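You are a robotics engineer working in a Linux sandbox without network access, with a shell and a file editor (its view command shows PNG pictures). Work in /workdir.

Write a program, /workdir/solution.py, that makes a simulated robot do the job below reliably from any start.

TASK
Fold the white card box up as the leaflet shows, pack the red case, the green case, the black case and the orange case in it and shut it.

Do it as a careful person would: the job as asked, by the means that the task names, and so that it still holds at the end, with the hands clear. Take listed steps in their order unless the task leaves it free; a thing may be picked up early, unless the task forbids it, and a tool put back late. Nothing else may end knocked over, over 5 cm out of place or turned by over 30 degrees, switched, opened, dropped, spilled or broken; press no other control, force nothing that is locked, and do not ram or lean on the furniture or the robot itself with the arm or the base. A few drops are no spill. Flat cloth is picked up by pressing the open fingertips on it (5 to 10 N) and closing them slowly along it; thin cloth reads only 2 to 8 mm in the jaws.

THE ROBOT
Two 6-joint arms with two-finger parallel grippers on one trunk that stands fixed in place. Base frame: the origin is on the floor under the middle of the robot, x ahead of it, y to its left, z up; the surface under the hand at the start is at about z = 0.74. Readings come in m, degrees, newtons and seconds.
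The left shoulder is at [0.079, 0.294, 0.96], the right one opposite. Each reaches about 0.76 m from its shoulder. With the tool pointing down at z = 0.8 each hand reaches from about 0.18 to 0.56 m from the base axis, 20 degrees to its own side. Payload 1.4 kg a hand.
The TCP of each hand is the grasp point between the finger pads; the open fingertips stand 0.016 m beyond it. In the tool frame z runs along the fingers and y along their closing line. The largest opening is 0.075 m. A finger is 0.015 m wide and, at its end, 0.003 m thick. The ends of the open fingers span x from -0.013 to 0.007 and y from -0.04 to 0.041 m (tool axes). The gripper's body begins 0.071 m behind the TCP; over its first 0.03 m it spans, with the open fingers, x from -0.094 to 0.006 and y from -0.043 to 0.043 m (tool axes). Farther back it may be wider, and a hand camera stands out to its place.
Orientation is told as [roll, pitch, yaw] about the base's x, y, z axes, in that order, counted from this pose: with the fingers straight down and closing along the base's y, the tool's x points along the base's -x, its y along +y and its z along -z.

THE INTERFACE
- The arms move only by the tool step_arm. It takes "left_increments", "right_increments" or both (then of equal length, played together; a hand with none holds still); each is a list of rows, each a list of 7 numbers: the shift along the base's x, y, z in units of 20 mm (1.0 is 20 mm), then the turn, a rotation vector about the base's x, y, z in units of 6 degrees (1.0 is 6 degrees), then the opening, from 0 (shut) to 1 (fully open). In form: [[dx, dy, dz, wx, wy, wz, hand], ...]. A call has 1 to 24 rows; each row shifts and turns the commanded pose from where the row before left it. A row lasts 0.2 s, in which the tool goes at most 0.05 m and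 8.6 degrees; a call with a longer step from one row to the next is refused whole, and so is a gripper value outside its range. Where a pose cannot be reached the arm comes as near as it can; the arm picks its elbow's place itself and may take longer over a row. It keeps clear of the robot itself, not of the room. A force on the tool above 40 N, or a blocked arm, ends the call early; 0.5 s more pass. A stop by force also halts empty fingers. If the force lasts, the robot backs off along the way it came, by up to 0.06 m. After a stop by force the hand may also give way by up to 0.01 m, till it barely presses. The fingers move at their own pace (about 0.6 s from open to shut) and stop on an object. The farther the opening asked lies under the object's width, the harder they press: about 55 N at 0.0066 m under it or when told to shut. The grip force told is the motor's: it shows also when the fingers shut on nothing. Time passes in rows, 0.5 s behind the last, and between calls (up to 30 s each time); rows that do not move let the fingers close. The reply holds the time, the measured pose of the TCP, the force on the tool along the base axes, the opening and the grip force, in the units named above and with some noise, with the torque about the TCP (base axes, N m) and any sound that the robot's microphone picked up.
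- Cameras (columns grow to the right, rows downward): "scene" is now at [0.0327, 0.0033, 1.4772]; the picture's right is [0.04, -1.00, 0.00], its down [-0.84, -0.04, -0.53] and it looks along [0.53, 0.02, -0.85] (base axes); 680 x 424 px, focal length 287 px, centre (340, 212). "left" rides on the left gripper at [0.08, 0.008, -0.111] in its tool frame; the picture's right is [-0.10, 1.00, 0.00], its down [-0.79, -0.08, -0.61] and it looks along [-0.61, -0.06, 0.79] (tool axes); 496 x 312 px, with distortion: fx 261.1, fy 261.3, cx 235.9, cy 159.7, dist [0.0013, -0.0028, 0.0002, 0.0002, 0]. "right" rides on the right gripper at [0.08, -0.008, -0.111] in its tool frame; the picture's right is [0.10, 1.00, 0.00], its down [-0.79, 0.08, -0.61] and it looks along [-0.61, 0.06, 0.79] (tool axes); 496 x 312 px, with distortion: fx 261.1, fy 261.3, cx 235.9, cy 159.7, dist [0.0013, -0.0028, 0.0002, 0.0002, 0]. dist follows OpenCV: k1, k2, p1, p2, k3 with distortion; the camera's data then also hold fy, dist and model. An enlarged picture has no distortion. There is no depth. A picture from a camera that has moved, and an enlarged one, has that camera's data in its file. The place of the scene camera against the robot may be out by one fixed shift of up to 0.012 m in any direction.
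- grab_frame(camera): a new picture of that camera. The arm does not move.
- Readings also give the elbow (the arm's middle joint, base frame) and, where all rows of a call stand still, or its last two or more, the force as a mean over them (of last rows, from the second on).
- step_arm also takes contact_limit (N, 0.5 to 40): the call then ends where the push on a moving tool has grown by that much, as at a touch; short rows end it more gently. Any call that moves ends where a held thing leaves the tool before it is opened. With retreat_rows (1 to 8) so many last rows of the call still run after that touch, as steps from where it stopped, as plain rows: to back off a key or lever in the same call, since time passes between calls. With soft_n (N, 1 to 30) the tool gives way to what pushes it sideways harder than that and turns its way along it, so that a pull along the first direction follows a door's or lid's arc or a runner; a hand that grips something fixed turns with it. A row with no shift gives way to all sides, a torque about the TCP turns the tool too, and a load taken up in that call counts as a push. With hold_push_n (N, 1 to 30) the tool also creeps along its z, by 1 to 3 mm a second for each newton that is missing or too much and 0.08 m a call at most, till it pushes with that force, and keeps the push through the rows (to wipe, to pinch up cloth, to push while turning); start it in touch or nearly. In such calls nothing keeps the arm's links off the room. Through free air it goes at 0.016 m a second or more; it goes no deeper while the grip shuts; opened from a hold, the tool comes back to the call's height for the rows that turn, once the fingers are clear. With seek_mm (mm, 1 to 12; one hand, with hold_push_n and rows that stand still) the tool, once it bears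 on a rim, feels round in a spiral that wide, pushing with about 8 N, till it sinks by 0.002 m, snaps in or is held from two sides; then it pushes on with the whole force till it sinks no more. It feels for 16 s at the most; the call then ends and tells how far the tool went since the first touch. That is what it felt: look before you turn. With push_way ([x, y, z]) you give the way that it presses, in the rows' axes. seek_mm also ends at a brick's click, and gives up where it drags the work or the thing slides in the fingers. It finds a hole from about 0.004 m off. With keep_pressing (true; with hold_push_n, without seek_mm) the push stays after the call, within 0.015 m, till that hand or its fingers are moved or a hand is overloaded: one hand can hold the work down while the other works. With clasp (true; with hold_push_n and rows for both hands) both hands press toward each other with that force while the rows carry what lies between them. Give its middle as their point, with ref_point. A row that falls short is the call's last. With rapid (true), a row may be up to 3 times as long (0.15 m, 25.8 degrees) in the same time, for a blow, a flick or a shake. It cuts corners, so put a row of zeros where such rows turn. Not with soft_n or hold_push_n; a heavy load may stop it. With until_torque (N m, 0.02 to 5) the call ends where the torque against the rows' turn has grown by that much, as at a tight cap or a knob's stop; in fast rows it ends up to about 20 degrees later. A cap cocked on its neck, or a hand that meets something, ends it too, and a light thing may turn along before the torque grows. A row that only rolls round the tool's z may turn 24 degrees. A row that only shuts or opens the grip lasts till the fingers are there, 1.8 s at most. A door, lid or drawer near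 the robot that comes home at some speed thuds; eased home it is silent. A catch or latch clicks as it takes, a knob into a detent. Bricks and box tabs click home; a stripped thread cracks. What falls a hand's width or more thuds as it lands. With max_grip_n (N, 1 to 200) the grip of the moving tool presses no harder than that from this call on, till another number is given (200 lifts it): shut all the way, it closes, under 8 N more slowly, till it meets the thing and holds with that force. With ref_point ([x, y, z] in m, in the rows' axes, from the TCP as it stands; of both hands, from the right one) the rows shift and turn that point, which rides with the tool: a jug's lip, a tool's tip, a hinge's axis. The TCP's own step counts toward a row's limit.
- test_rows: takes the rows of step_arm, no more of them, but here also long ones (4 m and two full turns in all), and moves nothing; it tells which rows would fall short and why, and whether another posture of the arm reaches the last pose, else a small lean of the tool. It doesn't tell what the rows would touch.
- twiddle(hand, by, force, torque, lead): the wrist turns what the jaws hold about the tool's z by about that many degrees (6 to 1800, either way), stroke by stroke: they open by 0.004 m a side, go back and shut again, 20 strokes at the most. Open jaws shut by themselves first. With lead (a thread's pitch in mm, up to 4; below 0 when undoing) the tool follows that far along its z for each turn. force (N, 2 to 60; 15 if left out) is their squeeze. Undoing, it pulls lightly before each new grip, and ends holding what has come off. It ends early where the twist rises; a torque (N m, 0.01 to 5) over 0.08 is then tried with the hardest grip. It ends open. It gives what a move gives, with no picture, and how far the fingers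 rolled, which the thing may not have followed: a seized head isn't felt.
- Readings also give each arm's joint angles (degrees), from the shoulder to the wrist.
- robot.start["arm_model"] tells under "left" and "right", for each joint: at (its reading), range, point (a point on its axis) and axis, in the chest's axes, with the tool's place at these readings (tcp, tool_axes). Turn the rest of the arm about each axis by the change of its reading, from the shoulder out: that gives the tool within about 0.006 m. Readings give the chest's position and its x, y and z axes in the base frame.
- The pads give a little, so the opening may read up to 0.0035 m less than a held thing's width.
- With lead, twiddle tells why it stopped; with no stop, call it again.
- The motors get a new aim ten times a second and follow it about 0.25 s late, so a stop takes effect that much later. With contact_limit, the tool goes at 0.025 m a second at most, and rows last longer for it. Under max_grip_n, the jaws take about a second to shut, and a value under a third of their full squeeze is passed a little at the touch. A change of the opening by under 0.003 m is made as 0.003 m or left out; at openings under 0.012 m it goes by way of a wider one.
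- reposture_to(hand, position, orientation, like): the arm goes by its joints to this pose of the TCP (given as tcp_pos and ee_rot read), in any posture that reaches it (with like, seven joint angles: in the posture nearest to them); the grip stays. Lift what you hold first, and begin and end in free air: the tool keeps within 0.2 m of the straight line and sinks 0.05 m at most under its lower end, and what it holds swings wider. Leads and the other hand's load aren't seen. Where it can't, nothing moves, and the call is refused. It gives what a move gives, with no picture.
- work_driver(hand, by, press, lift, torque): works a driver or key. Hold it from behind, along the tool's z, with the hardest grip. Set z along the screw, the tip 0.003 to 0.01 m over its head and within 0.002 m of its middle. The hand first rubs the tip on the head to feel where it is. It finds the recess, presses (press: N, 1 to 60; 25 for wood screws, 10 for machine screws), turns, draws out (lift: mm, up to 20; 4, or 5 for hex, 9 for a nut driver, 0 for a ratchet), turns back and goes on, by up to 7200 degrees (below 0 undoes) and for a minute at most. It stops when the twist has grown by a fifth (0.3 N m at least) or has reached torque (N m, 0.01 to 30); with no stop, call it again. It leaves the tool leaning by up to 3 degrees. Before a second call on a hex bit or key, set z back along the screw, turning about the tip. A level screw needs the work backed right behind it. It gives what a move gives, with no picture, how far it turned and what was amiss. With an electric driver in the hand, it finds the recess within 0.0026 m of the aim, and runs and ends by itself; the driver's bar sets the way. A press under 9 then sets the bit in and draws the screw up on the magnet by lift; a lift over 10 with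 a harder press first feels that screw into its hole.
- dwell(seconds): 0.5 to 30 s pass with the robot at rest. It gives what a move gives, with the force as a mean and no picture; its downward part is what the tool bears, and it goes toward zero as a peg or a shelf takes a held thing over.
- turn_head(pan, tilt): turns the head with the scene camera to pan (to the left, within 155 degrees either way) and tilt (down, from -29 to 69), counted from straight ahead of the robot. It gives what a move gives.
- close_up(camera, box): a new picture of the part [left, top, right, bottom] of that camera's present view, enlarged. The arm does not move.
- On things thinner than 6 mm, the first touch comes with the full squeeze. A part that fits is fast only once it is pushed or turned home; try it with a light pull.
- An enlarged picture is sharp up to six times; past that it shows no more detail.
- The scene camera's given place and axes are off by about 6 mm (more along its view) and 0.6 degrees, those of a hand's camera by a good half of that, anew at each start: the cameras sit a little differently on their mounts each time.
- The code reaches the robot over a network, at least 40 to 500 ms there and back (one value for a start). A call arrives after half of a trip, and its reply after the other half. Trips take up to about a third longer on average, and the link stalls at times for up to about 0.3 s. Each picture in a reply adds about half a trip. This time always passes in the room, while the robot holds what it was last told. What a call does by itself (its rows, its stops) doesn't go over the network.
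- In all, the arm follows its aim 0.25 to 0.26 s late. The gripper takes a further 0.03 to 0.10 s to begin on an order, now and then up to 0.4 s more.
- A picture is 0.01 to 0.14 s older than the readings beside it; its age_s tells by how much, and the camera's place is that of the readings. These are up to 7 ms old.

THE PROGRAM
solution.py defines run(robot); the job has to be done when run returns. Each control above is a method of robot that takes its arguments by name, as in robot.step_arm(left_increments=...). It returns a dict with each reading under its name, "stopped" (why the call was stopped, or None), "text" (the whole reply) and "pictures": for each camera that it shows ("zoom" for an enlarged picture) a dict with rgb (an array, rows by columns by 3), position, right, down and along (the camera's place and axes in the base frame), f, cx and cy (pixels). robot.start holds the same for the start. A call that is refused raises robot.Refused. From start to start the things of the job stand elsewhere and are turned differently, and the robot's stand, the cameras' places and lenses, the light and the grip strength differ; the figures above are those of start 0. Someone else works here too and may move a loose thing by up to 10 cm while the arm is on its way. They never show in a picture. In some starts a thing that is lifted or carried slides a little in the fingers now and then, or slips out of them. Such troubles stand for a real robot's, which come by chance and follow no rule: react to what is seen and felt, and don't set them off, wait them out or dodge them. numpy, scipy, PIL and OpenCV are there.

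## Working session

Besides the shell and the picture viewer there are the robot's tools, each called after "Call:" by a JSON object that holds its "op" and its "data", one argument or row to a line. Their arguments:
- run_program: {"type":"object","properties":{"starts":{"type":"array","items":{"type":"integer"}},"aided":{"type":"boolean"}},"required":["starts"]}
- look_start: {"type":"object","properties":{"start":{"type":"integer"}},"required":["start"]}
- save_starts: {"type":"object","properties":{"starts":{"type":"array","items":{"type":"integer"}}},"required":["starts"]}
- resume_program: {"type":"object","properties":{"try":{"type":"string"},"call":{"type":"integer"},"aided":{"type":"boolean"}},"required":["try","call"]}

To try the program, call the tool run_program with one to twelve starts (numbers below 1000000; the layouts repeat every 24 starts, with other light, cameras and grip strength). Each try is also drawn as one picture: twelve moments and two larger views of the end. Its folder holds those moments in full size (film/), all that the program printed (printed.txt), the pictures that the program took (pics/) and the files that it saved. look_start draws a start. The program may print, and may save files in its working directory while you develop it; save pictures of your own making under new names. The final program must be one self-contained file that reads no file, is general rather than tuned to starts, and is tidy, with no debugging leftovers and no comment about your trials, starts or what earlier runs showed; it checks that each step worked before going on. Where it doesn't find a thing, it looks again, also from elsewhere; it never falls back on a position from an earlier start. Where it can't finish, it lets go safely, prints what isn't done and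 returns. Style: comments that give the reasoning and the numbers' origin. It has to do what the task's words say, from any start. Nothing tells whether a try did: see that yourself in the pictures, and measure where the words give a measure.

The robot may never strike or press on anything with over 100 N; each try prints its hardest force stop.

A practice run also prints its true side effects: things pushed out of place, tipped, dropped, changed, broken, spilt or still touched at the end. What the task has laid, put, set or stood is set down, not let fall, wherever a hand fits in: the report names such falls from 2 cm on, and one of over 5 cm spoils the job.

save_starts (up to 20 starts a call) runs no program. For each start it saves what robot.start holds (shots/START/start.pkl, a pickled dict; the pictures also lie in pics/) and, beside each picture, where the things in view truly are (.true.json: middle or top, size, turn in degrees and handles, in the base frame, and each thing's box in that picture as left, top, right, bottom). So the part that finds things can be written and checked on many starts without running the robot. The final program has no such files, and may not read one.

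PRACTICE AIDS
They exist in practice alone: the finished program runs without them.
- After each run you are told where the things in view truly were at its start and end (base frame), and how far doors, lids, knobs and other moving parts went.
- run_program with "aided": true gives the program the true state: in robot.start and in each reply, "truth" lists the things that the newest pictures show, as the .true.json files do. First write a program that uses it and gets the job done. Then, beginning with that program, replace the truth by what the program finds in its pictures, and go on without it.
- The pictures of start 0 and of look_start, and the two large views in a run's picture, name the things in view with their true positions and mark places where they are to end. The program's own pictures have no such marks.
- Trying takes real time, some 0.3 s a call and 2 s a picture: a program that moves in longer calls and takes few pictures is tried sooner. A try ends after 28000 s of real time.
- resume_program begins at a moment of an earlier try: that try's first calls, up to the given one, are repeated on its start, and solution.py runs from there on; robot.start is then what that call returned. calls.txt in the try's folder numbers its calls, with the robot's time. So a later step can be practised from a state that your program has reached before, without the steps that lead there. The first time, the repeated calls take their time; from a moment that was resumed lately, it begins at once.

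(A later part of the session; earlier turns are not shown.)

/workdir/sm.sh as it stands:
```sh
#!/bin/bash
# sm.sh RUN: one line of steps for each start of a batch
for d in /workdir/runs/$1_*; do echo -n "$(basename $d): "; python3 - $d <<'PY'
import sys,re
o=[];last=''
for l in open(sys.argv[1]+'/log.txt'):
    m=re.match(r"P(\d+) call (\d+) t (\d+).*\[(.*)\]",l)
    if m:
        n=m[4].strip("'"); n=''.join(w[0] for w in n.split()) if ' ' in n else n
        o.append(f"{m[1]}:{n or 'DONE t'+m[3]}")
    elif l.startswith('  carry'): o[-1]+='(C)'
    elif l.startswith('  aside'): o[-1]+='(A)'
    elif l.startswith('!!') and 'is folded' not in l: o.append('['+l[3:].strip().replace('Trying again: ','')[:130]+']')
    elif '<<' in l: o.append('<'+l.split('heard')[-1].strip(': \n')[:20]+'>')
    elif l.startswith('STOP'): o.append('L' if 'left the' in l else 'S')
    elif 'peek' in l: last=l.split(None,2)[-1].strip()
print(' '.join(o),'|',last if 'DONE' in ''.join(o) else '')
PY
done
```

Call:
{"op": "run_program", "data": {
  "starts": [48,49,50,51,52,53,54,55,56,57,58,59],
  "aided": true
}}

```text
start 48: the program ran to its end; ended at 1486 s after 788 calls; force stops 0; side effects: none; picture: runs/123_start48/film.png
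truly, at the start (base frame, m): white card box middle [0.471, 0.06, 0.741], turned 78.0 degrees; red case middle [0.391, 0.29, 0.749], turned 112.0 degrees; white card box inside top [0.469, 0.061, 0.743], turned 78.0 degrees; green case middle [0.471, 0.317, 0.749], turned -115.0 degrees; black case middle [0.466, -0.195, 0.749], turned -148.0 degrees; orange case middle [0.369, -0.135, 0.749], turned -36.0 degrees; white card box right back ear middle [0.411, 0.183, 0.741], turned to 0.0 degrees (shut 90.0, open 0.0); white card box right lid wing middle [0.33, 0.189, 0.741], turned to 0.0 degrees (shut 90.0, open 0.0); pressure plate middle [0.325, -0.45, 0.744], turned -90.0 degrees; white card box right side middle [0.492, 0.166, 0.741], turned to 0.0 degrees (shut 90.0, open 0.0); stout brass core middle [0.34, -0.34, 0.751], turned -90.0 degrees; white card box back wall middle [0.389, 0.077, 0.741], turned to -0.0 degrees (shut 90.0, open 0.0); white card box lid middle [0.313, 0.093, 0.741], turned to -0.0 degrees (shut 90.0, open 0.0); thumb nut middle [0.34, -0.565, 0.747], turned -90.0 degrees; white card box lid flap middle [0.241, 0.108, 0.741], turned to 0.0 degrees (shut 90.0, open 0.0); slim brass core middle [0.34, -0.28, 0.751], turned -90.0 degrees
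truly, at the end (base frame, m): white card box middle [0.376, 0.029, 0.741], turned 0.0 degrees; red case middle [0.408, 0.058, 0.752], turned 90.0 degrees; white card box inside top [0.376, 0.031, 0.743], turned 0.0 degrees; green case middle [0.347, 0.057, 0.752], turned -180.0 degrees; stout brass core middle [0.34, -0.34, 0.751], turned -90.0 degrees; pressure plate middle [0.325, -0.45, 0.744], turned -90.0 degrees; slim brass core middle [0.34, -0.28, 0.751], turned -90.0 degrees; yellow mould half middle [0.43, -0.31, 0.748], turned -90.0 degrees; thumb nut middle [0.34, -0.565, 0.747], turned -90.0 degrees; mould clamp middle [0.46, -0.45, 0.776], turned -90.0 degrees; thumb nut middle [0.34, -0.63, 0.747], turned -90.0 degrees; brass sprue bush middle [0.52, -0.31, 0.762], turned -90.0 degrees; pink mould half middle [0.43, -0.595, 0.748], turned -90.0 degrees; bush block middle [0.52, -0.31, 0.75], turned -90.0 degrees; white card box left back ear middle [0.314, 0.087, 0.763], turned to 89.3 degrees (shut 90.0, open 0.0); white card box back wall middle [0.376, 0.092, 0.763], turned to 87.3 degrees (shut 90.0, open 0.0)
truly, parts that move: white card box right back ear turns from 90 (shut) to 0 (open) degrees: 0 at the start, -0.6 to 172 on the way, 89.3 at the end; white card box right lid wing turns from 90 (shut) to 0 (open) degrees: 0 at the start, 0 to 172 on the way, 92.9 at the end; white card box right side turns from 90 (shut) to 0 (open) degrees: 0 at the start, 0 to 134.5 on the way, 89.7 at the end; white card box back wall turns from 90 (shut) to 0 (open) degrees: -0 at the start, -0.9 to 90.6 on the way, 87.3 at the end; white card box lid turns from 90 (shut) to 0 (open) degrees: -0 at the start, -0 to 96 on the way, 96 at the end; white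 card box lid flap turns from 90 (shut) to 0 (open) degrees: 0 at the start, 0 to 104 on the way, 83.4 at the end; white card box left back ear turns from 90 (shut) to 0 (open) degrees: 0 at the start, 0 to 172 on the way, 89.3 at the end; white card box left lid wing turns from 90 (shut) to 0 (open) degrees: 0 at the start, 0 to 172 on the way, 93.2 at the end
The box is folded, packed and shut.

start 49: the program ran to its end; ended at 1172 s after 797 calls; force stops 0; side effects: none; picture: runs/123_start49/film.png
truly, at the start (base frame, m): white card box middle [0.43, 0.041, 0.741], turned -80.0 degrees; red case middle [0.338, 0.214, 0.749], turned 14.0 degrees; white card box inside top [0.432, 0.041, 0.743], turned -80.0 degrees; green case middle [0.409, 0.305, 0.749], turned -96.0 degrees; black case middle [0.335, -0.193, 0.749], turned -61.0 degrees; orange case middle [0.5, -0.164, 0.749], turned 130.0 degrees; white card box left front ear middle [0.327, 0.132, 0.741], turned to -0.0 degrees (shut 90.0, open 0.0); white card box left side middle [0.411, 0.147, 0.741], turned to 0.0 degrees (shut 90.0, open 0.0); white card box left back ear middle [0.492, 0.162, 0.741], turned to 0.0 degrees (shut 90.0, open 0.0); white card box front wall middle [0.348, 0.026, 0.741], turned to -0.0 degrees (shut 90.0, open 0.0); white card box wall top middle [0.324, 0.021, 0.741], turned to -0.0 degrees (shut 90.0, open 0.0); white card box inner wall middle [0.3, 0.017, 0.741], turned to 0.0 degrees (shut 90.0, open 0.0); white card box right front ear middle [0.366, -0.081, 0.741], turned to -0.0 degrees (shut 90.0, open 0.0); white card box back wall middle [0.512, 0.056, 0.741], turned to -0.0 degrees (shut 90.0, open 0.0); white card box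 left lid wing middle [0.574, 0.167, 0.741], turned to 0.0 degrees (shut 90.0, open 0.0); white card box right side middle [0.45, -0.066, 0.741], turned to 0.0 degrees (shut 90.0, open 0.0)
truly, at the end (base frame, m): white card box middle [0.427, 0.021, 0.741], turned -2.0 degrees; red case middle [0.396, 0.049, 0.752], turned -2.0 degrees; white card box inside top [0.427, 0.023, 0.743], turned -2.0 degrees; green case middle [0.457, 0.049, 0.752], turned -92.0 degrees; pressure plate middle [0.375, -0.45, 0.744], turned -90.0 degrees; stout brass core middle [0.39, -0.34, 0.751], turned -90.0 degrees; slim brass core middle [0.39, -0.28, 0.751], turned -90.0 degrees; thumb nut middle [0.39, -0.565, 0.747], turned -90.0 degrees; yellow mould half middle [0.48, -0.31, 0.748], turned -90.0 degrees; mould clamp middle [0.51, -0.45, 0.776], turned -90.0 degrees; thumb nut middle [0.39, -0.63, 0.747], turned -90.0 degrees; pink mould half middle [0.48, -0.595, 0.748], turned -90.0 degrees; brass sprue bush middle [0.57, -0.31, 0.762], turned -90.0 degrees; bush block middle [0.57, -0.31, 0.75], turned -90.0 degrees; white card box left back ear middle [0.367, 0.081, 0.763], turned to 89.3 degrees (shut 90.0, open 0.0); white card box back wall middle [0.429, 0.083, 0.763], turned to 87.3 degrees (shut 90.0, open 0.0)
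truly, parts that move: white card box left front ear turns from 90 (shut) to 0 (open) degrees: -0 at the start, -0.3 to 139.3 on the way, 89.5 at the end; white card box left side turns from 90 (shut) to 0 (open) degrees: 0 at the start, 0 to 134.3 on the way, 89.7 at the end; white card box left back ear turns from 90 (shut) to 0 (open) degrees: 0 at the start, -0.3 to 172 on the way, 89.3 at the end; white card box front wall turns from 90 (shut) to 0 (open) degrees: -0 at the start, -0 to 92 on the way, 89.3 at the end; white card box wall top turns from 90 (shut) to 0 (open) degrees: -0 at the start, -0 to 96.2 on the way, 93.2 at the end; white card box inner wall turns from 90 (shut) to 0 (open) degrees: 0 at the start, 0 to 109.9 on the way, 85.9 at the end; white card box right front ear turns from 90 (shut) to 0 (open) degrees: -0 at the start, -0.3 to 137.1 on the way, 89.5 at the end; white card box back wall turns from 90 (shut) to 0 (open) degrees: -0 at the start, -0.7 to 90.6 on the way, 87.3 at the end
Trying again: a move was cut short: stopped in row 6 (left hand): the held thing left the tool; the commanded pose is now the measured one
Trying again: a move was cut short: stopped in row 11 (right hand): the held thing left the tool; the commanded pose is now the measured one
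The box is folded, packed and shut.

start 50: the program ran to its end; ended at 1792 s after 931 calls; force stops 0; side effects: none; picture: runs/123_start50/film.png
truly, at the start (base frame, m): white card box middle [0.483, -0.074, 0.741], turned 39.0 degrees; red case middle [0.587, 0.096, 0.749], turned -85.0 degrees; white card box inside top [0.482, -0.073, 0.743], turned 39.0 degrees; green case middle [0.735, 0.075, 0.749], turned 168.0 degrees; black case middle [0.44, -0.269, 0.749], turned 146.0 degrees; orange case middle [0.333, -0.302, 0.749], turned -1.0 degrees; slim brass core middle [0.39, -0.38, 0.751], turned -90.0 degrees; white card box left front ear middle [0.453, -0.208, 0.741], turned to -0.0 degrees (shut 90.0, open 0.0); white card box left side middle [0.399, -0.142, 0.741], turned to 0.0 degrees (shut 90.0, open 0.0); stout brass core middle [0.39, -0.44, 0.751], turned -90.0 degrees; white card box left back ear middle [0.347, -0.077, 0.741], turned to 0.0 degrees (shut 90.0, open 0.0); yellow mould half middle [0.48, -0.41, 0.748], turned -90.0 degrees; white card box front wall middle [0.535, -0.139, 0.741], turned to -0.0 degrees (shut 90.0, open 0.0); white card box wall top middle [0.551, -0.158, 0.741], turned to -0.0 degrees (shut 90.0, open 0.0); white card box inner wall middle [0.566, -0.177, 0.741], turned to 0.0 degrees (shut 90.0, open 0.0); white card box left lid wing middle [0.304, -0.008, 0.741], turned to 0.0 degrees (shut 90.0, open 0.0)
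truly, at the end (base frame, m): white card box middle [0.424, 0.016, 0.741], turned -6.0 degrees; red case middle [0.455, 0.037, 0.752], turned -99.0 degrees; white card box inside top [0.424, 0.017, 0.743], turned -6.0 degrees; green case middle [0.45, -0.008, 0.752], turned 83.0 degrees; black case middle [0.392, -0.006, 0.752], turned 174.0 degrees; slim brass core middle [0.39, -0.38, 0.751], turned -90.0 degrees; stout brass core middle [0.39, -0.44, 0.751], turned -90.0 degrees; pressure plate middle [0.375, -0.55, 0.744], turned -90.0 degrees; yellow mould half middle [0.48, -0.41, 0.748], turned -90.0 degrees; mould clamp middle [0.51, -0.55, 0.776], turned -90.0 degrees; brass sprue bush middle [0.57, -0.41, 0.762], turned -90.0 degrees; thumb nut middle [0.39, -0.665, 0.747], turned -90.0 degrees; bush block middle [0.57, -0.41, 0.75], turned -90.0 degrees; white card box left back ear middle [0.368, 0.08, 0.763], turned to 89.3 degrees (shut 90.0, open 0.0); white card box back wall middle [0.43, 0.078, 0.763], turned to 87.3 degrees (shut 90.0, open 0.0); thumb nut middle [0.39, -0.73, 0.747], turned -90.0 degrees
truly, parts that move: white card box left front ear turns from 90 (shut) to 0 (open) degrees: -0 at the start, -0 to 155.9 on the way, 89.5 at the end; white card box left side turns from 90 (shut) to 0 (open) degrees: 0 at the start, 0 to 127.9 on the way, 89.8 at the end; white card box left back ear turns from 90 (shut) to 0 (open) degrees: 0 at the start, 0 to 172 on the way, 89.3 at the end; white card box front wall turns from 90 (shut) to 0 (open) degrees: -0 at the start, -0 to 90.7 on the way, 89.3 at the end; white card box wall top turns from 90 (shut) to 0 (open) degrees: -0 at the start, -0 to 95 on the way, 93.8 at the end; white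 card box inner wall turns from 90 (shut) to 0 (open) degrees: 0 at the start, 0 to 110.1 on the way, 85.3 at the end; white card box left lid wing turns from 90 (shut) to 0 (open) degrees: 0 at the start, 0 to 172 on the way, 93.3 at the end; white card box lid flap turns from 90 (shut) to 0 (open) degrees: 0 at the start, 0 to 127.2 on the way, 84 at the end
Trying again: a move was cut short: stopped in row 3 (left hand): the arm was blocked; the commanded pose is now the measured one
Trying again: a move was cut short: stopped in row 3 (left hand): the arm was blocked; the commanded pose is now the measured one
Trying again: the black case has been moved
The box is folded, packed and shut.

start 51: the program ran to its end; ended at 1218 s after 797 calls; force stops 0; side effects: none; picture: runs/123_start51/film.png
truly, at the start (base frame, m): white card box middle [0.461, -0.013, 0.741], turned -110.0 degrees; red case middle [0.374, 0.185, 0.749], turned 82.0 degrees; white card box inside top [0.463, -0.014, 0.743], turned -110.0 degrees; green case middle [0.584, 0.141, 0.749], turned 146.0 degrees; black case middle [0.373, -0.266, 0.749], turned -115.0 degrees; orange case middle [0.32, -0.186, 0.749], turned 106.0 degrees; white card box inner wall middle [0.336, 0.032, 0.741], turned to 0.0 degrees (shut 90.0, open 0.0); white card box wall top middle [0.359, 0.024, 0.741], turned to -0.0 degrees (shut 90.0, open 0.0); white card box left front ear middle [0.417, 0.117, 0.741], turned to -0.0 degrees (shut 90.0, open 0.0); white card box front wall middle [0.383, 0.015, 0.741], turned to -0.0 degrees (shut 90.0, open 0.0); white card box left side middle [0.498, 0.089, 0.741], turned to 0.0 degrees (shut 90.0, open 0.0); white card box right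 front ear middle [0.344, -0.086, 0.741], turned to -0.0 degrees (shut 90.0, open 0.0); white card box right side middle [0.424, -0.115, 0.741], turned to 0.0 degrees (shut 90.0, open 0.0); white card box left back ear middle [0.575, 0.06, 0.741], turned to 0.0 degrees (shut 90.0, open 0.0); white card box back wall middle [0.539, -0.041, 0.741], turned to -0.0 degrees (shut 90.0, open 0.0); white card box right back ear middle [0.502, -0.143, 0.741], turned to 0.0 degrees (shut 90.0, open 0.0)
truly, at the end (base frame, m): white card box middle [0.386, 0.023, 0.741], turned -1.0 degrees; red case middle [0.355, 0.057, 0.752], turned 89.0 degrees; white card box inside top [0.386, 0.025, 0.743], turned -1.0 degrees; green case middle [0.414, 0.048, 0.762], turned -83.0 degrees; black case middle [0.356, 0.003, 0.752], turned -90.0 degrees; orange case middle [0.412, 0.006, 0.752], turned 89.0 degrees; slim brass core middle [0.34, -0.38, 0.751], turned -90.0 degrees; stout brass core middle [0.34, -0.44, 0.751], turned -90.0 degrees; yellow mould half middle [0.43, -0.41, 0.748], turned -90.0 degrees; pressure plate middle [0.325, -0.55, 0.744], turned -90.0 degrees; brass sprue bush middle [0.52, -0.41, 0.762], turned -90.0 degrees; mould clamp middle [0.46, -0.55, 0.776], turned -90.0 degrees; bush block middle [0.52, -0.41, 0.75], turned -90.0 degrees; thumb nut middle [0.34, -0.665, 0.747], turned -90.0 degrees; white card box left back ear middle [0.325, 0.083, 0.763], turned to 89.3 degrees (shut 90.0, open 0.0); white card box back wall middle [0.387, 0.086, 0.763], turned to 87.2 degrees (shut 90.0, open 0.0)
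truly, parts that move: white card box inner wall turns from 90 (shut) to 0 (open) degrees: 0 at the start, 0 to 109.7 on the way, 85.1 at the end; white card box wall top turns from 90 (shut) to 0 (open) degrees: -0 at the start, -0 to 96.5 on the way, 93.9 at the end; white card box left front ear turns from 90 (shut) to 0 (open) degrees: -0 at the start, -0 to 144.9 on the way, 89.5 at the end; white card box front wall turns from 90 (shut) to 0 (open) degrees: -0 at the start, -0 to 90.6 on the way, 89.3 at the end; white card box left side turns from 90 (shut) to 0 (open) degrees: 0 at the start, 0 to 130 on the way, 89.6 at the end; white card box right front ear turns from 90 (shut) to 0 (open) degrees: -0 at the start, -0.2 to 139.2 on the way, 89.5 at the end; white card box right side turns from 90 (shut) to 0 (open) degrees: 0 at the start, 0 to 134.2 on the way, 89.6 at the end; white card box left back ear turns from 90 (shut) to 0 (open) degrees: 0 at the start, 0 to 172 on the way, 89.3 at the end
The box is folded, packed and shut.

start 52: the program ran to its end; ended at 1416 s after 782 calls; force stops 0; side effects: none; picture: runs/123_start52/film.png
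truly, at the start (base frame, m): white card box middle [0.44, -0.077, 0.741], turned -63.0 degrees; red case middle [0.349, 0.073, 0.749], turned -159.0 degrees; white card box inside top [0.442, -0.077, 0.743], turned -63.0 degrees; green case middle [0.417, 0.125, 0.749], turned 104.0 degrees; black case middle [0.444, -0.27, 0.749], turned 17.0 degrees; orange case middle [0.523, -0.335, 0.749], turned -118.0 degrees; white card box left front ear middle [0.315, -0.02, 0.741], turned to -0.0 degrees (shut 90.0, open 0.0); white card box left side middle [0.391, 0.019, 0.741], turned to 0.0 degrees (shut 90.0, open 0.0); white card box inner wall middle [0.322, -0.138, 0.741], turned to 0.0 degrees (shut 90.0, open 0.0); white card box right front ear middle [0.414, -0.212, 0.741], turned to -0.0 degrees (shut 90.0, open 0.0); white card box wall top middle [0.344, -0.127, 0.741], turned to -0.0 degrees (shut 90.0, open 0.0); white card box front wall middle [0.366, -0.115, 0.741], turned to -0.0 degrees (shut 90.0, open 0.0); white card box left back ear middle [0.465, 0.056, 0.741], turned to 0.0 degrees (shut 90.0, open 0.0); slim brass core middle [0.39, -0.38, 0.751], turned -90.0 degrees; white card box right side middle [0.49, -0.174, 0.741], turned to 0.0 degrees (shut 90.0, open 0.0); stout brass core middle [0.39, -0.44, 0.751], turned -90.0 degrees
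truly, at the end (base frame, m): white card box middle [0.419, 0.02, 0.741], turned -1.0 degrees; red case middle [0.387, 0.046, 0.752], turned 178.0 degrees; white card box inside top [0.419, 0.022, 0.743], turned -1.0 degrees; green case middle [0.449, 0.045, 0.752], turned 89.0 degrees; slim brass core middle [0.39, -0.38, 0.751], turned -90.0 degrees; stout brass core middle [0.39, -0.44, 0.751], turned -90.0 degrees; pressure plate middle [0.375, -0.55, 0.744], turned -90.0 degrees; yellow mould half middle [0.48, -0.41, 0.748], turned -90.0 degrees; mould clamp middle [0.51, -0.55, 0.776], turned -90.0 degrees; brass sprue bush middle [0.57, -0.41, 0.762], turned -90.0 degrees; thumb nut middle [0.39, -0.665, 0.747], turned -90.0 degrees; bush block middle [0.57, -0.41, 0.75], turned -90.0 degrees; white card box left back ear middle [0.358, 0.08, 0.763], turned to 89.3 degrees (shut 90.0, open 0.0); white card box back wall middle [0.42, 0.083, 0.763], turned to 87.2 degrees (shut 90.0, open 0.0); thumb nut middle [0.39, -0.73, 0.747], turned -90.0 degrees; pink mould half middle [0.48, -0.695, 0.748], turned -90.0 degrees
truly, parts that move: white card box left front ear turns from 90 (shut) to 0 (open) degrees: -0 at the start, -5.9 to 140.6 on the way, 90.5 at the end; white card box left side turns from 90 (shut) to 0 (open) degrees: 0 at the start, 0 to 137.2 on the way, 89.7 at the end; white card box inner wall turns from 90 (shut) to 0 (open) degrees: 0 at the start, 0 to 108.5 on the way, 85.2 at the end; white card box right front ear turns from 90 (shut) to 0 (open) degrees: -0 at the start, -0 to 137 on the way, 89.5 at the end; white card box wall top turns from 90 (shut) to 0 (open) degrees: -0 at the start, -0 to 97.8 on the way, 93.9 at the end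; white card box front wall turns from 90 (shut) to 0 (open) degrees: -0 at the start, -0 to 90.6 on the way, 89.3 at the end; white card box left back ear turns from 90 (shut) to 0 (open) degrees: 0 at the start, -5.9 to 172 on the way, 89.3 at the end; white card box right side turns from 90 (shut) to 0 (open) degrees: 0 at the start, 0 to 128.5 on the way, 89.7 at the end
The box is folded, packed and shut.

start 53: the program ran to its end; ended at 1195 s after 735 calls; force stops 0; side effects: none; picture: runs/123_start53/film.png
truly, at the start (base frame, m): white card box middle [0.405, 0.007, 0.741], turned -101.0 degrees; red case middle [0.381, 0.198, 0.749], turned -165.0 degrees; white card box inside top [0.407, 0.006, 0.743], turned -101.0 degrees; green case middle [0.512, 0.246, 0.749], turned -146.0 degrees; black case middle [0.454, -0.258, 0.749], turned -124.0 degrees; orange case middle [0.418, -0.162, 0.749], turned 21.0 degrees; white card box left front ear middle [0.341, 0.128, 0.741], turned to -0.0 degrees (shut 90.0, open 0.0); white card box right front ear middle [0.302, -0.084, 0.741], turned to -0.0 degrees (shut 90.0, open 0.0); white card box wall top middle [0.299, 0.026, 0.741], turned to -0.0 degrees (shut 90.0, open 0.0); white card box inner wall middle [0.275, 0.031, 0.741], turned to 0.0 degrees (shut 90.0, open 0.0); white card box front wall middle [0.323, 0.022, 0.741], turned to -0.0 degrees (shut 90.0, open 0.0); white card box right side middle [0.385, -0.1, 0.741], turned to 0.0 degrees (shut 90.0, open 0.0); white card box left side middle [0.425, 0.113, 0.741], turned to 0.0 degrees (shut 90.0, open 0.0); white card box right back ear middle [0.467, -0.115, 0.741], turned to 0.0 degrees (shut 90.0, open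 0.0); slim brass core middle [0.34, -0.33, 0.751], turned -90.0 degrees; white card box left back ear middle [0.506, 0.098, 0.741], turned to 0.0 degrees (shut 90.0, open 0.0)
truly, at the end (base frame, m): white card box middle [0.379, 0.012, 0.741], turned -4.0 degrees; red case middle [0.351, 0.043, 0.752], turned 176.0 degrees; white card box inside top [0.379, 0.014, 0.743], turned -4.0 degrees; green case middle [0.409, 0.038, 0.752], turned 176.0 degrees; stout brass core middle [0.34, -0.39, 0.751], turned -90.0 degrees; slim brass core middle [0.34, -0.33, 0.751], turned -90.0 degrees; pressure plate middle [0.325, -0.5, 0.744], turned -90.0 degrees; yellow mould half middle [0.43, -0.36, 0.748], turned -90.0 degrees; mould clamp middle [0.46, -0.5, 0.776], turned -90.0 degrees; thumb nut middle [0.34, -0.615, 0.747], turned -90.0 degrees; brass sprue bush middle [0.52, -0.36, 0.762], turned -90.0 degrees; bush block middle [0.52, -0.36, 0.75], turned -90.0 degrees; thumb nut middle [0.34, -0.68, 0.747], turned -90.0 degrees; pink mould half middle [0.43, -0.645, 0.748], turned -90.0 degrees; white card box left back ear middle [0.321, 0.075, 0.763], turned to 89.3 degrees (shut 90.0, open 0.0); white card box back wall middle [0.384, 0.075, 0.763], turned to 87.3 degrees (shut 90.0, open 0.0)
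truly, parts that move: white card box left front ear turns from 90 (shut) to 0 (open) degrees: -0 at the start, -0 to 143.1 on the way, 89.5 at the end; white card box right front ear turns from 90 (shut) to 0 (open) degrees: -0 at the start, -0.1 to 131.6 on the way, 89.5 at the end; white card box wall top turns from 90 (shut) to 0 (open) degrees: -0 at the start, -0 to 98 on the way, 94.1 at the end; white card box inner wall turns from 90 (shut) to 0 (open) degrees: 0 at the start, 0 to 108.3 on the way, 85.1 at the end; white card box front wall turns from 90 (shut) to 0 (open) degrees: -0 at the start, -0 to 90.6 on the way, 89.3 at the end; white card box right side turns from 90 (shut) to 0 (open) degrees: 0 at the start, 0 to 134.1 on the way, 89.7 at the end; white card box left side turns from 90 (shut) to 0 (open) degrees: 0 at the start, 0 to 134.1 on the way, 89.7 at the end; white card box right back ear turns from 90 (shut) to 0 (open) degrees: 0 at the start, -0.1 to 172 on the way, 89.3 at the end
The box is folded, packed and shut.

start 54: the program ran to its end; ended at 1299 s after 760 calls; force stops 0; side effects: none; picture: runs/123_start54/film.png
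truly, at the start (base frame, m): white card box middle [0.385, 0.009, 0.741], turned -116.0 degrees; red case middle [0.24, 0.2, 0.749], turned -63.0 degrees; white card box inside top [0.387, 0.009, 0.743], turned -116.0 degrees; green case middle [0.502, 0.263, 0.749], turned 145.0 degrees; black case middle [0.341, -0.274, 0.749], turned 121.0 degrees; orange case middle [0.313, -0.19, 0.749], turned 151.0 degrees; white card box left front ear middle [0.355, 0.144, 0.741], turned to -0.0 degrees (shut 90.0, open 0.0); white card box wall top middle [0.288, 0.056, 0.741], turned to -0.0 degrees (shut 90.0, open 0.0); white card box inner wall middle [0.266, 0.067, 0.741], turned to 0.0 degrees (shut 90.0, open 0.0); white card box front wall middle [0.31, 0.045, 0.741], turned to -0.0 degrees (shut 90.0, open 0.0); white card box left side middle [0.432, 0.107, 0.741], turned to 0.0 degrees (shut 90.0, open 0.0); white card box right front ear middle [0.262, -0.051, 0.741], turned to -0.0 degrees (shut 90.0, open 0.0); white card box right side middle [0.339, -0.088, 0.741], turned to 0.0 degrees (shut 90.0, open 0.0); white card box left back ear middle [0.507, 0.071, 0.741], turned to 0.0 degrees (shut 90.0, open 0.0); white card box back wall middle [0.461, -0.026, 0.741], turned to -0.0 degrees (shut 90.0, open 0.0); white card box right back ear middle [0.413, -0.123, 0.741], turned to 0.0 degrees (shut 90.0, open 0.0)
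truly, at the end (base frame, m): white card box middle [0.364, 0.017, 0.741], turned -1.0 degrees; red case middle [0.334, 0.045, 0.752], turned -92.0 degrees; white card box inside top [0.364, 0.018, 0.743], turned -1.0 degrees; green case middle [0.394, 0.042, 0.752], turned 89.0 degrees; stout brass core middle [0.29, -0.39, 0.751], turned -90.0 degrees; slim brass core middle [0.29, -0.33, 0.751], turned -90.0 degrees; pressure plate middle [0.275, -0.5, 0.744], turned -90.0 degrees; yellow mould half middle [0.38, -0.36, 0.748], turned -90.0 degrees; mould clamp middle [0.41, -0.5, 0.776], turned -90.0 degrees; brass sprue bush middle [0.47, -0.36, 0.762], turned -90.0 degrees; bush block middle [0.47, -0.36, 0.75], turned -90.0 degrees; thumb nut middle [0.29, -0.615, 0.747], turned -90.0 degrees; pink mould half middle [0.38, -0.645, 0.748], turned -90.0 degrees; thumb nut middle [0.29, -0.68, 0.747], turned -90.0 degrees; white card box left back ear middle [0.303, 0.077, 0.763], turned to 89.3 degrees (shut 90.0, open 0.0); white card box back wall middle [0.365, 0.079, 0.763], turned to 87.3 degrees (shut 90.0, open 0.0)
truly, parts that move: white card box left front ear turns from 90 (shut) to 0 (open) degrees: -0 at the start, -0 to 145 on the way, 89.5 at the end; white card box wall top turns from 90 (shut) to 0 (open) degrees: -0 at the start, -0 to 97.8 on the way, 93.6 at the end; white card box inner wall turns from 90 (shut) to 0 (open) degrees: 0 at the start, 0 to 109.1 on the way, 85.6 at the end; white card box front wall turns from 90 (shut) to 0 (open) degrees: -0 at the start, -0.1 to 90.7 on the way, 89.3 at the end; white card box left side turns from 90 (shut) to 0 (open) degrees: 0 at the start, 0 to 131.6 on the way, 89.5 at the end; white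 card box right front ear turns from 90 (shut) to 0 (open) degrees: -0 at the start, -0 to 140.3 on the way, 89.5 at the end; white card box right side turns from 90 (shut) to 0 (open) degrees: 0 at the start, 0 to 129.6 on the way, 89.7 at the end; white card box left back ear turns from 90 (shut) to 0 (open) degrees: 0 at the start, 0 to 172 on the way, 89.3 at the end
The box is folded, packed and shut.

start 55: the program ran to its end; ended at 1102 s after 704 calls; force stops 0; side effects: none; picture: runs/123_start55/film.png
truly, at the start (base frame, m): white card box middle [0.456, -0.019, 0.741], turned -58.0 degrees; red case middle [0.42, 0.233, 0.749], turned -92.0 degrees; white card box inside top [0.458, -0.019, 0.743], turned -58.0 degrees; green case middle [0.505, 0.239, 0.749], turned 131.0 degrees; black case middle [0.48, -0.301, 0.749], turned -161.0 degrees; orange case middle [0.283, -0.281, 0.749], turned 86.0 degrees; white card box left front ear middle [0.327, 0.028, 0.741], turned to -0.0 degrees (shut 90.0, open 0.0); white card box left side middle [0.399, 0.073, 0.741], turned to 0.0 degrees (shut 90.0, open 0.0); white card box left back ear middle [0.47, 0.116, 0.741], turned to 0.0 degrees (shut 90.0, open 0.0); white card box front wall middle [0.385, -0.063, 0.741], turned to -0.0 degrees (shut 90.0, open 0.0); white card box wall top middle [0.364, -0.076, 0.741], turned to -0.0 degrees (shut 90.0, open 0.0); white card box inner wall middle [0.343, -0.089, 0.741], turned to 0.0 degrees (shut 90.0, open 0.0); white card box back wall middle [0.527, 0.024, 0.741], turned to -0.0 degrees (shut 90.0, open 0.0); white card box left lid wing middle [0.544, 0.15, 0.741], turned to 0.0 degrees (shut 90.0, open 0.0); white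 card box right front ear middle [0.44, -0.156, 0.741], turned to -0.0 degrees (shut 90.0, open 0.0); slim brass core middle [0.34, -0.38, 0.751], turned -90.0 degrees
truly, at the end (base frame, m): white card box middle [0.383, 0.012, 0.741], turned -3.0 degrees; red case middle [0.415, 0.042, 0.752], turned -93.0 degrees; white card box inside top [0.383, 0.014, 0.743], turned -3.0 degrees; green case middle [0.354, 0.044, 0.752], turned 88.0 degrees; slim brass core middle [0.34, -0.38, 0.751], turned -90.0 degrees; stout brass core middle [0.34, -0.44, 0.751], turned -90.0 degrees; yellow mould half middle [0.43, -0.41, 0.748], turned -90.0 degrees; pressure plate middle [0.325, -0.55, 0.744], turned -90.0 degrees; brass sprue bush middle [0.52, -0.41, 0.762], turned -90.0 degrees; mould clamp middle [0.46, -0.55, 0.776], turned -90.0 degrees; bush block middle [0.52, -0.41, 0.75], turned -90.0 degrees; thumb nut middle [0.34, -0.665, 0.747], turned -90.0 degrees; white card box left back ear middle [0.324, 0.073, 0.763], turned to 89.3 degrees (shut 90.0, open 0.0); white card box back wall middle [0.386, 0.074, 0.763], turned to 87.3 degrees (shut 90.0, open 0.0); pink mould half middle [0.43, -0.695, 0.748], turned -90.0 degrees; thumb nut middle [0.34, -0.73, 0.747], turned -90.0 degrees
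truly, parts that move: white card box left front ear turns from 90 (shut) to 0 (open) degrees: -0 at the start, -0 to 137.9 on the way, 89.5 at the end; white card box left side turns from 90 (shut) to 0 (open) degrees: 0 at the start, 0 to 130.7 on the way, 89.7 at the end; white card box left back ear turns from 90 (shut) to 0 (open) degrees: 0 at the start, 0 to 172 on the way, 89.3 at the end; white card box front wall turns from 90 (shut) to 0 (open) degrees: -0 at the start, -0 to 90.7 on the way, 89.3 at the end; white card box wall top turns from 90 (shut) to 0 (open) degrees: -0 at the start, -0 to 97.8 on the way, 93.8 at the end; white card box inner wall turns from 90 (shut) to 0 (open) degrees: 0 at the start, 0 to 109 on the way, 85.2 at the end; white card box back wall turns from 90 (shut) to 0 (open) degrees: -0 at the start, -0.5 to 90.6 on the way, 87.3 at the end; white card box left lid wing turns from 90 (shut) to 0 (open) degrees: 0 at the start, 0 to 172 on the way, 90.2 at the end
Trying again: the green case has been moved
The box is folded, packed and shut.

start 56: the program ran to its end; ended at 1241 s after 766 calls; force stops 0; side effects: none; picture: runs/123_start56/film.png
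truly, at the start (base frame, m): white card box middle [0.383, 0.071, 0.741], turned -93.0 degrees; red case middle [0.432, 0.297, 0.749], turned 67.0 degrees; white card box inside top [0.384, 0.071, 0.743], turned -93.0 degrees; green case middle [0.444, 0.22, 0.749], turned 71.0 degrees; black case middle [0.492, -0.145, 0.749], turned 139.0 degrees; orange case middle [0.415, -0.168, 0.749], turned 15.0 degrees; white card box right front ear middle [0.292, -0.032, 0.741], turned to -0.0 degrees (shut 90.0, open 0.0); white card box right side middle [0.377, -0.037, 0.741], turned to 0.0 degrees (shut 90.0, open 0.0); slim brass core middle [0.34, -0.28, 0.751], turned -90.0 degrees; white card box right back ear middle [0.46, -0.04, 0.741], turned to 0.0 degrees (shut 90.0, open 0.0); white card box left front ear middle [0.303, 0.184, 0.741], turned to -0.0 degrees (shut 90.0, open 0.0); white card box front wall middle [0.299, 0.076, 0.741], turned to -0.0 degrees (shut 90.0, open 0.0); white card box wall top middle [0.274, 0.077, 0.741], turned to -0.0 degrees (shut 90.0, open 0.0); white card box inner wall middle [0.25, 0.078, 0.741], turned to 0.0 degrees (shut 90.0, open 0.0); white card box left side middle [0.388, 0.179, 0.741], turned to 0.0 degrees (shut 90.0, open 0.0); stout brass core middle [0.34, -0.34, 0.751], turned -90.0 degrees
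truly, at the end (base frame, m): white card box middle [0.376, 0.012, 0.741], turned -1.0 degrees; red case middle [0.404, 0.04, 0.752], turned -1.0 degrees; white card box inside top [0.377, 0.014, 0.743], turned -1.0 degrees; green case middle [0.347, 0.044, 0.752], turned 89.0 degrees; black case middle [0.407, -0.006, 0.752], turned 178.0 degrees; stout brass core middle [0.34, -0.34, 0.751], turned -90.0 degrees; pressure plate middle [0.325, -0.45, 0.744], turned -90.0 degrees; slim brass core middle [0.34, -0.28, 0.751], turned -90.0 degrees; thumb nut middle [0.34, -0.565, 0.747], turned -90.0 degrees; yellow mould half middle [0.43, -0.31, 0.748], turned -90.0 degrees; mould clamp middle [0.46, -0.45, 0.776], turned -90.0 degrees; thumb nut middle [0.34, -0.63, 0.747], turned -90.0 degrees; brass sprue bush middle [0.52, -0.31, 0.762], turned -90.0 degrees; pink mould half middle [0.43, -0.595, 0.748], turned -90.0 degrees; bush block middle [0.52, -0.31, 0.75], turned -90.0 degrees; white card box left back ear middle [0.316, 0.072, 0.763], turned to 89.3 degrees (shut 90.0, open 0.0)
truly, parts that move: white card box right front ear turns from 90 (shut) to 0 (open) degrees: -0 at the start, -0 to 134.9 on the way, 89.5 at the end; white card box right side turns from 90 (shut) to 0 (open) degrees: 0 at the start, 0 to 130.3 on the way, 89.7 at the end; white card box right back ear turns from 90 (shut) to 0 (open) degrees: 0 at the start, 0 to 172 on the way, 89.3 at the end; white card box left front ear turns from 90 (shut) to 0 (open) degrees: -0 at the start, -0.3 to 136.2 on the way, 89.6 at the end; white card box front wall turns from 90 (shut) to 0 (open) degrees: -0 at the start, -0 to 90.8 on the way, 89.3 at the end; white card box wall top turns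 from 90 (shut) to 0 (open) degrees: -0 at the start, -0 to 97.8 on the way, 93.8 at the end; white card box inner wall turns from 90 (shut) to 0 (open) degrees: 0 at the start, 0 to 108.9 on the way, 85.3 at the end; white card box left side turns from 90 (shut) to 0 (open) degrees: 0 at the start, 0 to 134.2 on the way, 89.7 at the end
The box is folded, packed and shut.

start 57: the program ran to its end; ended at 1443 s after 797 calls; force stops 0; side effects: none; picture: runs/123_start57/film.png
truly, at the start (base frame, m): white card box middle [0.511, 0.047, 0.741], turned -67.0 degrees; red case middle [0.41, 0.266, 0.749], turned 153.0 degrees; white card box inside top [0.512, 0.048, 0.743], turned -67.0 degrees; green case middle [0.547, 0.305, 0.749], turned 119.0 degrees; black case middle [0.414, -0.133, 0.749], turned -78.0 degrees; orange case middle [0.642, -0.159, 0.749], turned -65.0 degrees; pressure plate middle [0.425, -0.45, 0.744], turned -90.0 degrees; thumb nut middle [0.44, -0.565, 0.747], turned -90.0 degrees; stout brass core middle [0.44, -0.34, 0.751], turned -90.0 degrees; thumb nut middle [0.44, -0.63, 0.747], turned -90.0 degrees; pink mould half middle [0.53, -0.595, 0.748], turned -90.0 degrees; mould clamp middle [0.56, -0.45, 0.776], turned -90.0 degrees; slim brass core middle [0.44, -0.28, 0.751], turned -90.0 degrees; yellow mould half middle [0.53, -0.31, 0.748], turned -90.0 degrees; bush block middle [0.62, -0.31, 0.75], turned -90.0 degrees
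truly, at the end (base frame, m): white card box middle [0.421, 0.017, 0.741], turned -2.0 degrees; red case middle [0.391, 0.049, 0.752], turned 88.0 degrees; white card box inside top [0.421, 0.019, 0.743], turned -2.0 degrees; green case middle [0.45, -0.006, 0.752], turned 88.0 degrees; pressure plate middle [0.425, -0.45, 0.744], turned -90.0 degrees; stout brass core middle [0.44, -0.34, 0.751], turned -90.0 degrees; slim brass core middle [0.44, -0.28, 0.751], turned -90.0 degrees; thumb nut middle [0.44, -0.565, 0.747], turned -90.0 degrees; yellow mould half middle [0.53, -0.31, 0.748], turned -90.0 degrees; thumb nut middle [0.44, -0.63, 0.747], turned -90.0 degrees; mould clamp middle [0.56, -0.45, 0.776], turned -90.0 degrees; white card box left back ear middle [0.361, 0.078, 0.763], turned to 89.3 degrees (shut 90.0, open 0.0); pink mould half middle [0.53, -0.595, 0.748], turned -90.0 degrees; white card box back wall middle [0.423, 0.08, 0.763], turned to 87.3 degrees (shut 90.0, open 0.0); bush block middle [0.62, -0.31, 0.75], turned -90.0 degrees; white card box wall top middle [0.419, -0.041, 0.784], turned to 93.6 degrees (shut 90.0, open 0.0)
truly, parts that move: white card box left front ear turns from 90 (shut) to 0 (open) degrees: -0 at the start, -0.1 to 145.2 on the way, 90 at the end; white card box left side turns from 90 (shut) to 0 (open) degrees: 0 at the start, 0 to 132.3 on the way, 89.7 at the end; white card box front wall turns from 90 (shut) to 0 (open) degrees: -0 at the start, -0 to 90.6 on the way, 89.3 at the end; white card box left back ear turns from 90 (shut) to 0 (open) degrees: 0 at the start, -0.1 to 172 on the way, 89.3 at the end; white card box back wall turns from 90 (shut) to 0 (open) degrees: -0 at the start, -0.8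 to 90.6 on the way, 87.3 at the end; white card box wall top turns from 90 (shut) to 0 (open) degrees: -0 at the start, -0 to 97.9 on the way, 93.6 at the end; white card box inner wall turns from 90 (shut) to 0 (open) degrees: 0 at the start, -1.4 to 109.3 on the way, 85.5 at the end; white card box right side turns from 90 (shut) to 0 (open) degrees: 0 at the start, 0 to 134.4 on the way, 89.7 at the end
The box is folded, packed and shut.

start 58: the program ran to its end; ended at 1363 s after 840 calls; force stops 0; side effects: none; picture: runs/123_start58/film.png
truly, at the start (base frame, m): white card box middle [0.478, 0.107, 0.741], turned -90.0 degrees; red case middle [0.612, 0.307, 0.749], turned -174.0 degrees; white card box inside top [0.48, 0.107, 0.743], turned -90.0 degrees; green case middle [0.484, 0.32, 0.749], turned 71.0 degrees; black case middle [0.453, -0.168, 0.749], turned -104.0 degrees; orange case middle [0.638, -0.156, 0.749], turned -28.0 degrees; pressure plate middle [0.425, -0.45, 0.744], turned -90.0 degrees; stout brass core middle [0.44, -0.34, 0.751], turned -90.0 degrees; slim brass core middle [0.44, -0.28, 0.751], turned -90.0 degrees; thumb nut middle [0.44, -0.565, 0.747], turned -90.0 degrees; thumb nut middle [0.44, -0.63, 0.747], turned -90.0 degrees; yellow mould half middle [0.53, -0.31, 0.748], turned -90.0 degrees; mould clamp middle [0.56, -0.45, 0.776], turned -90.0 degrees; pink mould half middle [0.53, -0.595, 0.748], turned -90.0 degrees; brass sprue bush middle [0.62, -0.31, 0.762], turned -90.0 degrees; white card box left front ear middle [0.393, 0.215, 0.741], turned to -0.0 degrees (shut 90.0, open 0.0)
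truly, at the end (base frame, m): white card box middle [0.418, 0.019, 0.741], turned 0.0 degrees; white card box inside top [0.418, 0.021, 0.743], turned 0.0 degrees; green case middle [0.389, 0.051, 0.752], turned 90.0 degrees; black case middle [0.388, 0.001, 0.752], turned -90.0 degrees; orange case middle [0.449, 0.053, 0.752], turned 90.0 degrees; pressure plate middle [0.425, -0.45, 0.744], turned -90.0 degrees; stout brass core middle [0.44, -0.34, 0.751], turned -90.0 degrees; slim brass core middle [0.44, -0.28, 0.751], turned -90.0 degrees; thumb nut middle [0.44, -0.565, 0.747], turned -90.0 degrees; yellow mould half middle [0.53, -0.31, 0.748], turned -90.0 degrees; thumb nut middle [0.44, -0.63, 0.747], turned -90.0 degrees; mould clamp middle [0.56, -0.45, 0.776], turned -90.0 degrees; white card box left back ear middle [0.357, 0.078, 0.763], turned to 89.4 degrees (shut 90.0, open 0.0); pink mould half middle [0.53, -0.595, 0.748], turned -90.0 degrees; white card box back wall middle [0.419, 0.082, 0.763], turned to 87.3 degrees (shut 90.0, open 0.0); brass sprue bush middle [0.62, -0.31, 0.762], turned -90.0 degrees
truly, parts that move: white card box left front ear turns from 90 (shut) to 0 (open) degrees: -0 at the start, -0.4 to 137.8 on the way, 89.5 at the end; white card box left side turns from 90 (shut) to 0 (open) degrees: 0 at the start, 0 to 134.4 on the way, 90 at the end; white card box inner wall turns from 90 (shut) to 0 (open) degrees: 0 at the start, 0 to 109.2 on the way, 85.6 at the end; white card box front wall turns from 90 (shut) to 0 (open) degrees: -0 at the start, -0 to 90.8 on the way, 89.3 at the end; white card box wall top turns from 90 (shut) to 0 (open) degrees: -0 at the start, -0 to 97.8 on the way, 93.6 at the end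; white card box back wall turns from 90 (shut) to 0 (open) degrees: -0 at the start, -0.4 to 90.6 on the way, 87.3 at the end; white card box left back ear turns from 90 (shut) to 0 (open) degrees: 0 at the start, -0.4 to 172 on the way, 89.4 at the end; white card box right side turns from 90 (shut) to 0 (open) degrees: 0 at the start, 0 to 134.1 on the way, 89.7 at the end
Trying again: the box has been moved
The box is folded, packed and shut.

start 59: the program ran to its end; ended at 1303 s after 727 calls; force stops 0; side effects: none; picture: runs/123_start59/film.png
truly, at the start (base frame, m): white card box middle [0.408, -0.022, 0.741], turned -95.0 degrees; red case middle [0.374, 0.252, 0.749], turned 41.0 degrees; white card box inside top [0.41, -0.022, 0.743], turned -95.0 degrees; green case middle [0.328, 0.166, 0.749], turned -9.0 degrees; black case middle [0.371, -0.205, 0.749], turned 134.0 degrees; orange case middle [0.516, -0.233, 0.749], turned -113.0 degrees; white card box right side middle [0.4, -0.13, 0.741], turned to 0.0 degrees (shut 90.0, open 0.0); white card box right front ear middle [0.315, -0.123, 0.741], turned to -0.0 degrees (shut 90.0, open 0.0); white card box left front ear middle [0.332, 0.093, 0.741], turned to -0.0 degrees (shut 90.0, open 0.0); white card box right back ear middle [0.482, -0.136, 0.741], turned to 0.0 degrees (shut 90.0, open 0.0); slim brass core middle [0.34, -0.33, 0.751], turned -90.0 degrees; white card box front wall middle [0.325, -0.015, 0.741], turned to -0.0 degrees (shut 90.0, open 0.0); white card box wall top middle [0.3, -0.013, 0.741], turned to -0.0 degrees (shut 90.0, open 0.0); white card box left side middle [0.417, 0.086, 0.741], turned to 0.0 degrees (shut 90.0, open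 0.0); white card box inner wall middle [0.276, -0.011, 0.741], turned to 0.0 degrees (shut 90.0, open 0.0); white card box back wall middle [0.491, -0.028, 0.741], turned to -0.0 degrees (shut 90.0, open 0.0)
truly, at the end (base frame, m): white card box middle [0.381, 0.019, 0.741], turned -3.0 degrees; red case middle [0.35, 0.048, 0.752], turned -3.0 degrees; white card box inside top [0.381, 0.021, 0.743], turned -3.0 degrees; green case middle [0.41, 0.047, 0.752], turned -3.0 degrees; stout brass core middle [0.34, -0.39, 0.751], turned -90.0 degrees; slim brass core middle [0.34, -0.33, 0.751], turned -90.0 degrees; pressure plate middle [0.325, -0.5, 0.744], turned -90.0 degrees; yellow mould half middle [0.43, -0.36, 0.748], turned -90.0 degrees; mould clamp middle [0.46, -0.5, 0.776], turned -90.0 degrees; thumb nut middle [0.34, -0.615, 0.747], turned -90.0 degrees; brass sprue bush middle [0.52, -0.36, 0.762], turned -90.0 degrees; bush block middle [0.52, -0.36, 0.75], turned -90.0 degrees; thumb nut middle [0.34, -0.68, 0.747], turned -90.0 degrees; pink mould half middle [0.43, -0.645, 0.748], turned -90.0 degrees; white card box left back ear middle [0.322, 0.08, 0.763], turned to 89.3 degrees (shut 90.0, open 0.0); white card box back wall middle [0.384, 0.081, 0.763], turned to 87.3 degrees (shut 90.0, open 0.0)
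truly, parts that move: white card box right side turns from 90 (shut) to 0 (open) degrees: 0 at the start, 0 to 133.8 on the way, 89.7 at the end; white card box right front ear turns from 90 (shut) to 0 (open) degrees: -0 at the start, -0 to 140.7 on the way, 89.5 at the end; white card box left front ear turns from 90 (shut) to 0 (open) degrees: -0 at the start, -0 to 141.9 on the way, 89.5 at the end; white card box right back ear turns from 90 (shut) to 0 (open) degrees: 0 at the start, 0 to 172 on the way, 89.3 at the end; white card box front wall turns from 90 (shut) to 0 (open) degrees: -0 at the start, -0 to 90.8 on the way, 89.3 at the end; white card box wall top turns from 90 (shut) to 0 (open) degrees: -0 at the start, -0 to 97.7 on the way, 93.4 at the end; white card box left side turns from 90 (shut) to 0 (open) degrees: 0 at the start, 0 to 132.2 on the way, 89.7 at the end; white card box inner wall turns from 90 (shut) to 0 (open) degrees: 0 at the start, 0 to 109.7 on the way, 85.7 at the end
The box is folded, packed and shut.
```

```bash
cd /workdir && ./sm.sh 123
```

```text
123_start48: 1:ls 2:rs(A) 3:rs(C) 4:rs 5:lfe 6:rfe 7:lbe 8:rbe 9:wt(A) 10:wt(A) 11:wt(C) 12:wt 13:fw <click, click> 14:rw 15:lw 16:lw 17:flap 18:red 19:green 20:black 21:orange 22:lid 23:DONE t1484 | fw=89 wt=94 iw=85 bw=87 lid=96 flap=83 lbe=89 lw=93 rfe=90 rbe=89
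123_start49: 1:ls 2:rs(A) 3:rs(C) 4:rs 5:lfe 6:rfe 7:lbe 8:rbe 9:wt(A) 10:wt(A) 11:wt(C) 12:wt 13:fw <click, click> 14:rw 15:lw 16:flap 17:red L [a move was cut short: stopped in row 6 (left hand): the held thing left the tool; the commanded pose is now the measured one] 18:green 19:black 20:orange <thud> L [a move was cut short: stopped in row 11 (right hand): the held thing left the tool; the commanded pose is now the measured one] 21:orange 22:lid 23:DONE t1171 | fw=89 wt=93 iw=86 bw=87 lid=96 flap=83 lfe=90 lbe=89 lw=89 rbe=89
123_start50: 1:ls 2:rs(A) 3:rs(C) 4:rs 5:lfe 6:rfe 7:lbe 8:rbe 9:wt(C) 10:wt 11:fw L L S [a move was cut short: stopped in row 3 (left hand): the arm was blocked; the commanded pose is now the measured one] 12:tabs S [a move was cut short: stopped in row 3 (left hand): the arm was blocked; the commanded pose is now the measured one] 13:tabs <click, click> 14:rbe 15:rw 16:rw 17:lw 18:flap 19:red 20:green 21:green 22:green 23:black [the black case has been moved] 24:black 25:orange 26:lid 27:lid 28:DONE t1791 | fw=89 wt=94 iw=85 bw=88 lid=96 flap=84 lfe=90 lbe=90 rfe=90 rbe=89
123_start51: 1:ls 2:rs(A) 3:rs(C) 4:rs 5:lfe 6:rfe 7:lbe 8:rbe 9:wt(A) 10:wt(A) 11:wt(C) 12:wt 13:fw <click, click> 14:rw 15:lw 16:lw 17:flap 18:red 19:green 20:black 21:orange 22:orange 23:lid 24:DONE t1218 | fw=89 wt=94 iw=85 bw=88 lid=95 flap=84 lfe=90 lbe=89 rfe=90 rbe=89
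123_start52: 1:ls(A) 2:ls 3:ls 4:rs(A) 5:rs(C) 6:rs 7:lfe 8:lfe 9:rfe 10:lbe 11:rbe 12:wt(C) 13:wt 14:fw <click, click> 15:rw 16:lw 17:flap 18:red 19:green 20:black 21:orange 22:lid 23:DONE t1415 | fw=89 wt=94 iw=85 bw=88 lid=95 flap=84 lbe=90 lw=92 rbe=90 rw=92
123_start53: 1:ls 2:rs 3:lfe 4:rfe 5:lbe 6:rbe(A) 7:rbe 8:wt(A) 9:wt(A) 10:wt(C) 11:wt 12:fw <click, click> 13:rw 14:lw 15:flap 16:red 17:green 18:black 19:orange 20:lid 21:DONE t1195 | fw=89 wt=94 iw=85 bw=87 lid=96 flap=83 lfe=90 lbe=89 rfe=90 rbe=89
123_start54: 1:ls 2:rs 3:lfe 4:rfe(A) 5:rfe(C) 6:rfe 7:rfe 8:lbe 9:rbe 10:wt(A) 11:wt(A) 12:wt(C) 13:wt 14:fw <click, click> 15:rw 16:lw 17:flap 18:red 19:green 20:black 21:orange 22:lid 23:DONE t1298 | fw=89 wt=94 iw=86 bw=87 lid=96 flap=83 lfe=90 lbe=89 rbe=89 rw=92
123_start55: 1:ls 2:rs(C) 3:rs 4:lfe 5:rfe 6:lbe 7:rbe 8:wt(A) 9:wt(A) [the green case has been moved] 10:wt(A) 11:wt(C) 12:wt 13:fw <click, click> 14:rw 15:lw 16:flap 17:red 18:green 19:black 20:orange 21:lid 22:DONE t1102 | fw=89 wt=94 iw=85 bw=87 lid=96 flap=84 lbe=90 lw=90 rfe=90 rbe=90
123_start56: 1:ls 2:rs(A) 3:rs(A) 4:rs(C) 5:rs 6:lfe 7:rfe 8:lbe 9:rbe 10:wt(A) 11:wt(A) 12:wt(C) 13:wt 14:fw <click, click> 15:rw 16:lw 17:flap 18:red 19:green 20:black 21:orange 22:lid 23:DONE t1241 | fw=89 wt=94 iw=85 bw=87 lid=96 flap=83 lbe=89 rfe=90 rbe=89 rw=92
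123_start57: 1:ls 2:rs(A) 3:rs(C) 4:rs 5:lfe 6:rfe 7:lbe 8:rbe 9:wt(A) 10:wt(C) 11:wt 12:wt 13:fw <click, click> 14:rw S 15:lw(C) 16:lw 17:flap 18:red 19:green 20:black 21:orange 22:lid(C) 23:lid 24:DONE t1442 | fw=89 wt=94 iw=86 bw=87 lid=96 flap=83 lbe=89 lw=92 rbe=89 rw=94
123_start58: 1:ls 2:rs(A) 3:rs(C) 4:rs 5:lfe 6:rfe 7:lbe 8:rbe 9:wt(C) 10:wt 11:wt [the box has been moved] 12:fw <click, click> 13:rw 14:lw(A) 15:lw(C) 16:lw 17:flap 18:flap 19:red 20:green 21:black 22:orange 23:orange 24:lid(C) 25:lid 26:DONE t1363 | fw=89 wt=94 iw=86 bw=88 lid=96 flap=84 lfe=90 lbe=89 rfe=90 rbe=90
123_start59: 1:ls 2:rs(A) 3:rs 4:lfe 5:rfe 6:lbe 7:rbe 8:wt(A) 9:wt(A) 10:wt(C) 11:wt 12:fw <click, click> 13:rw 14:lw 15:flap 16:red 17:green 18:black 19:orange 20:lid 21:DONE t1302 | fw=89 wt=93 iw=86 bw=87 lid=96 flap=84 lfe=90 lbe=90 lw=93 rbe=90
```

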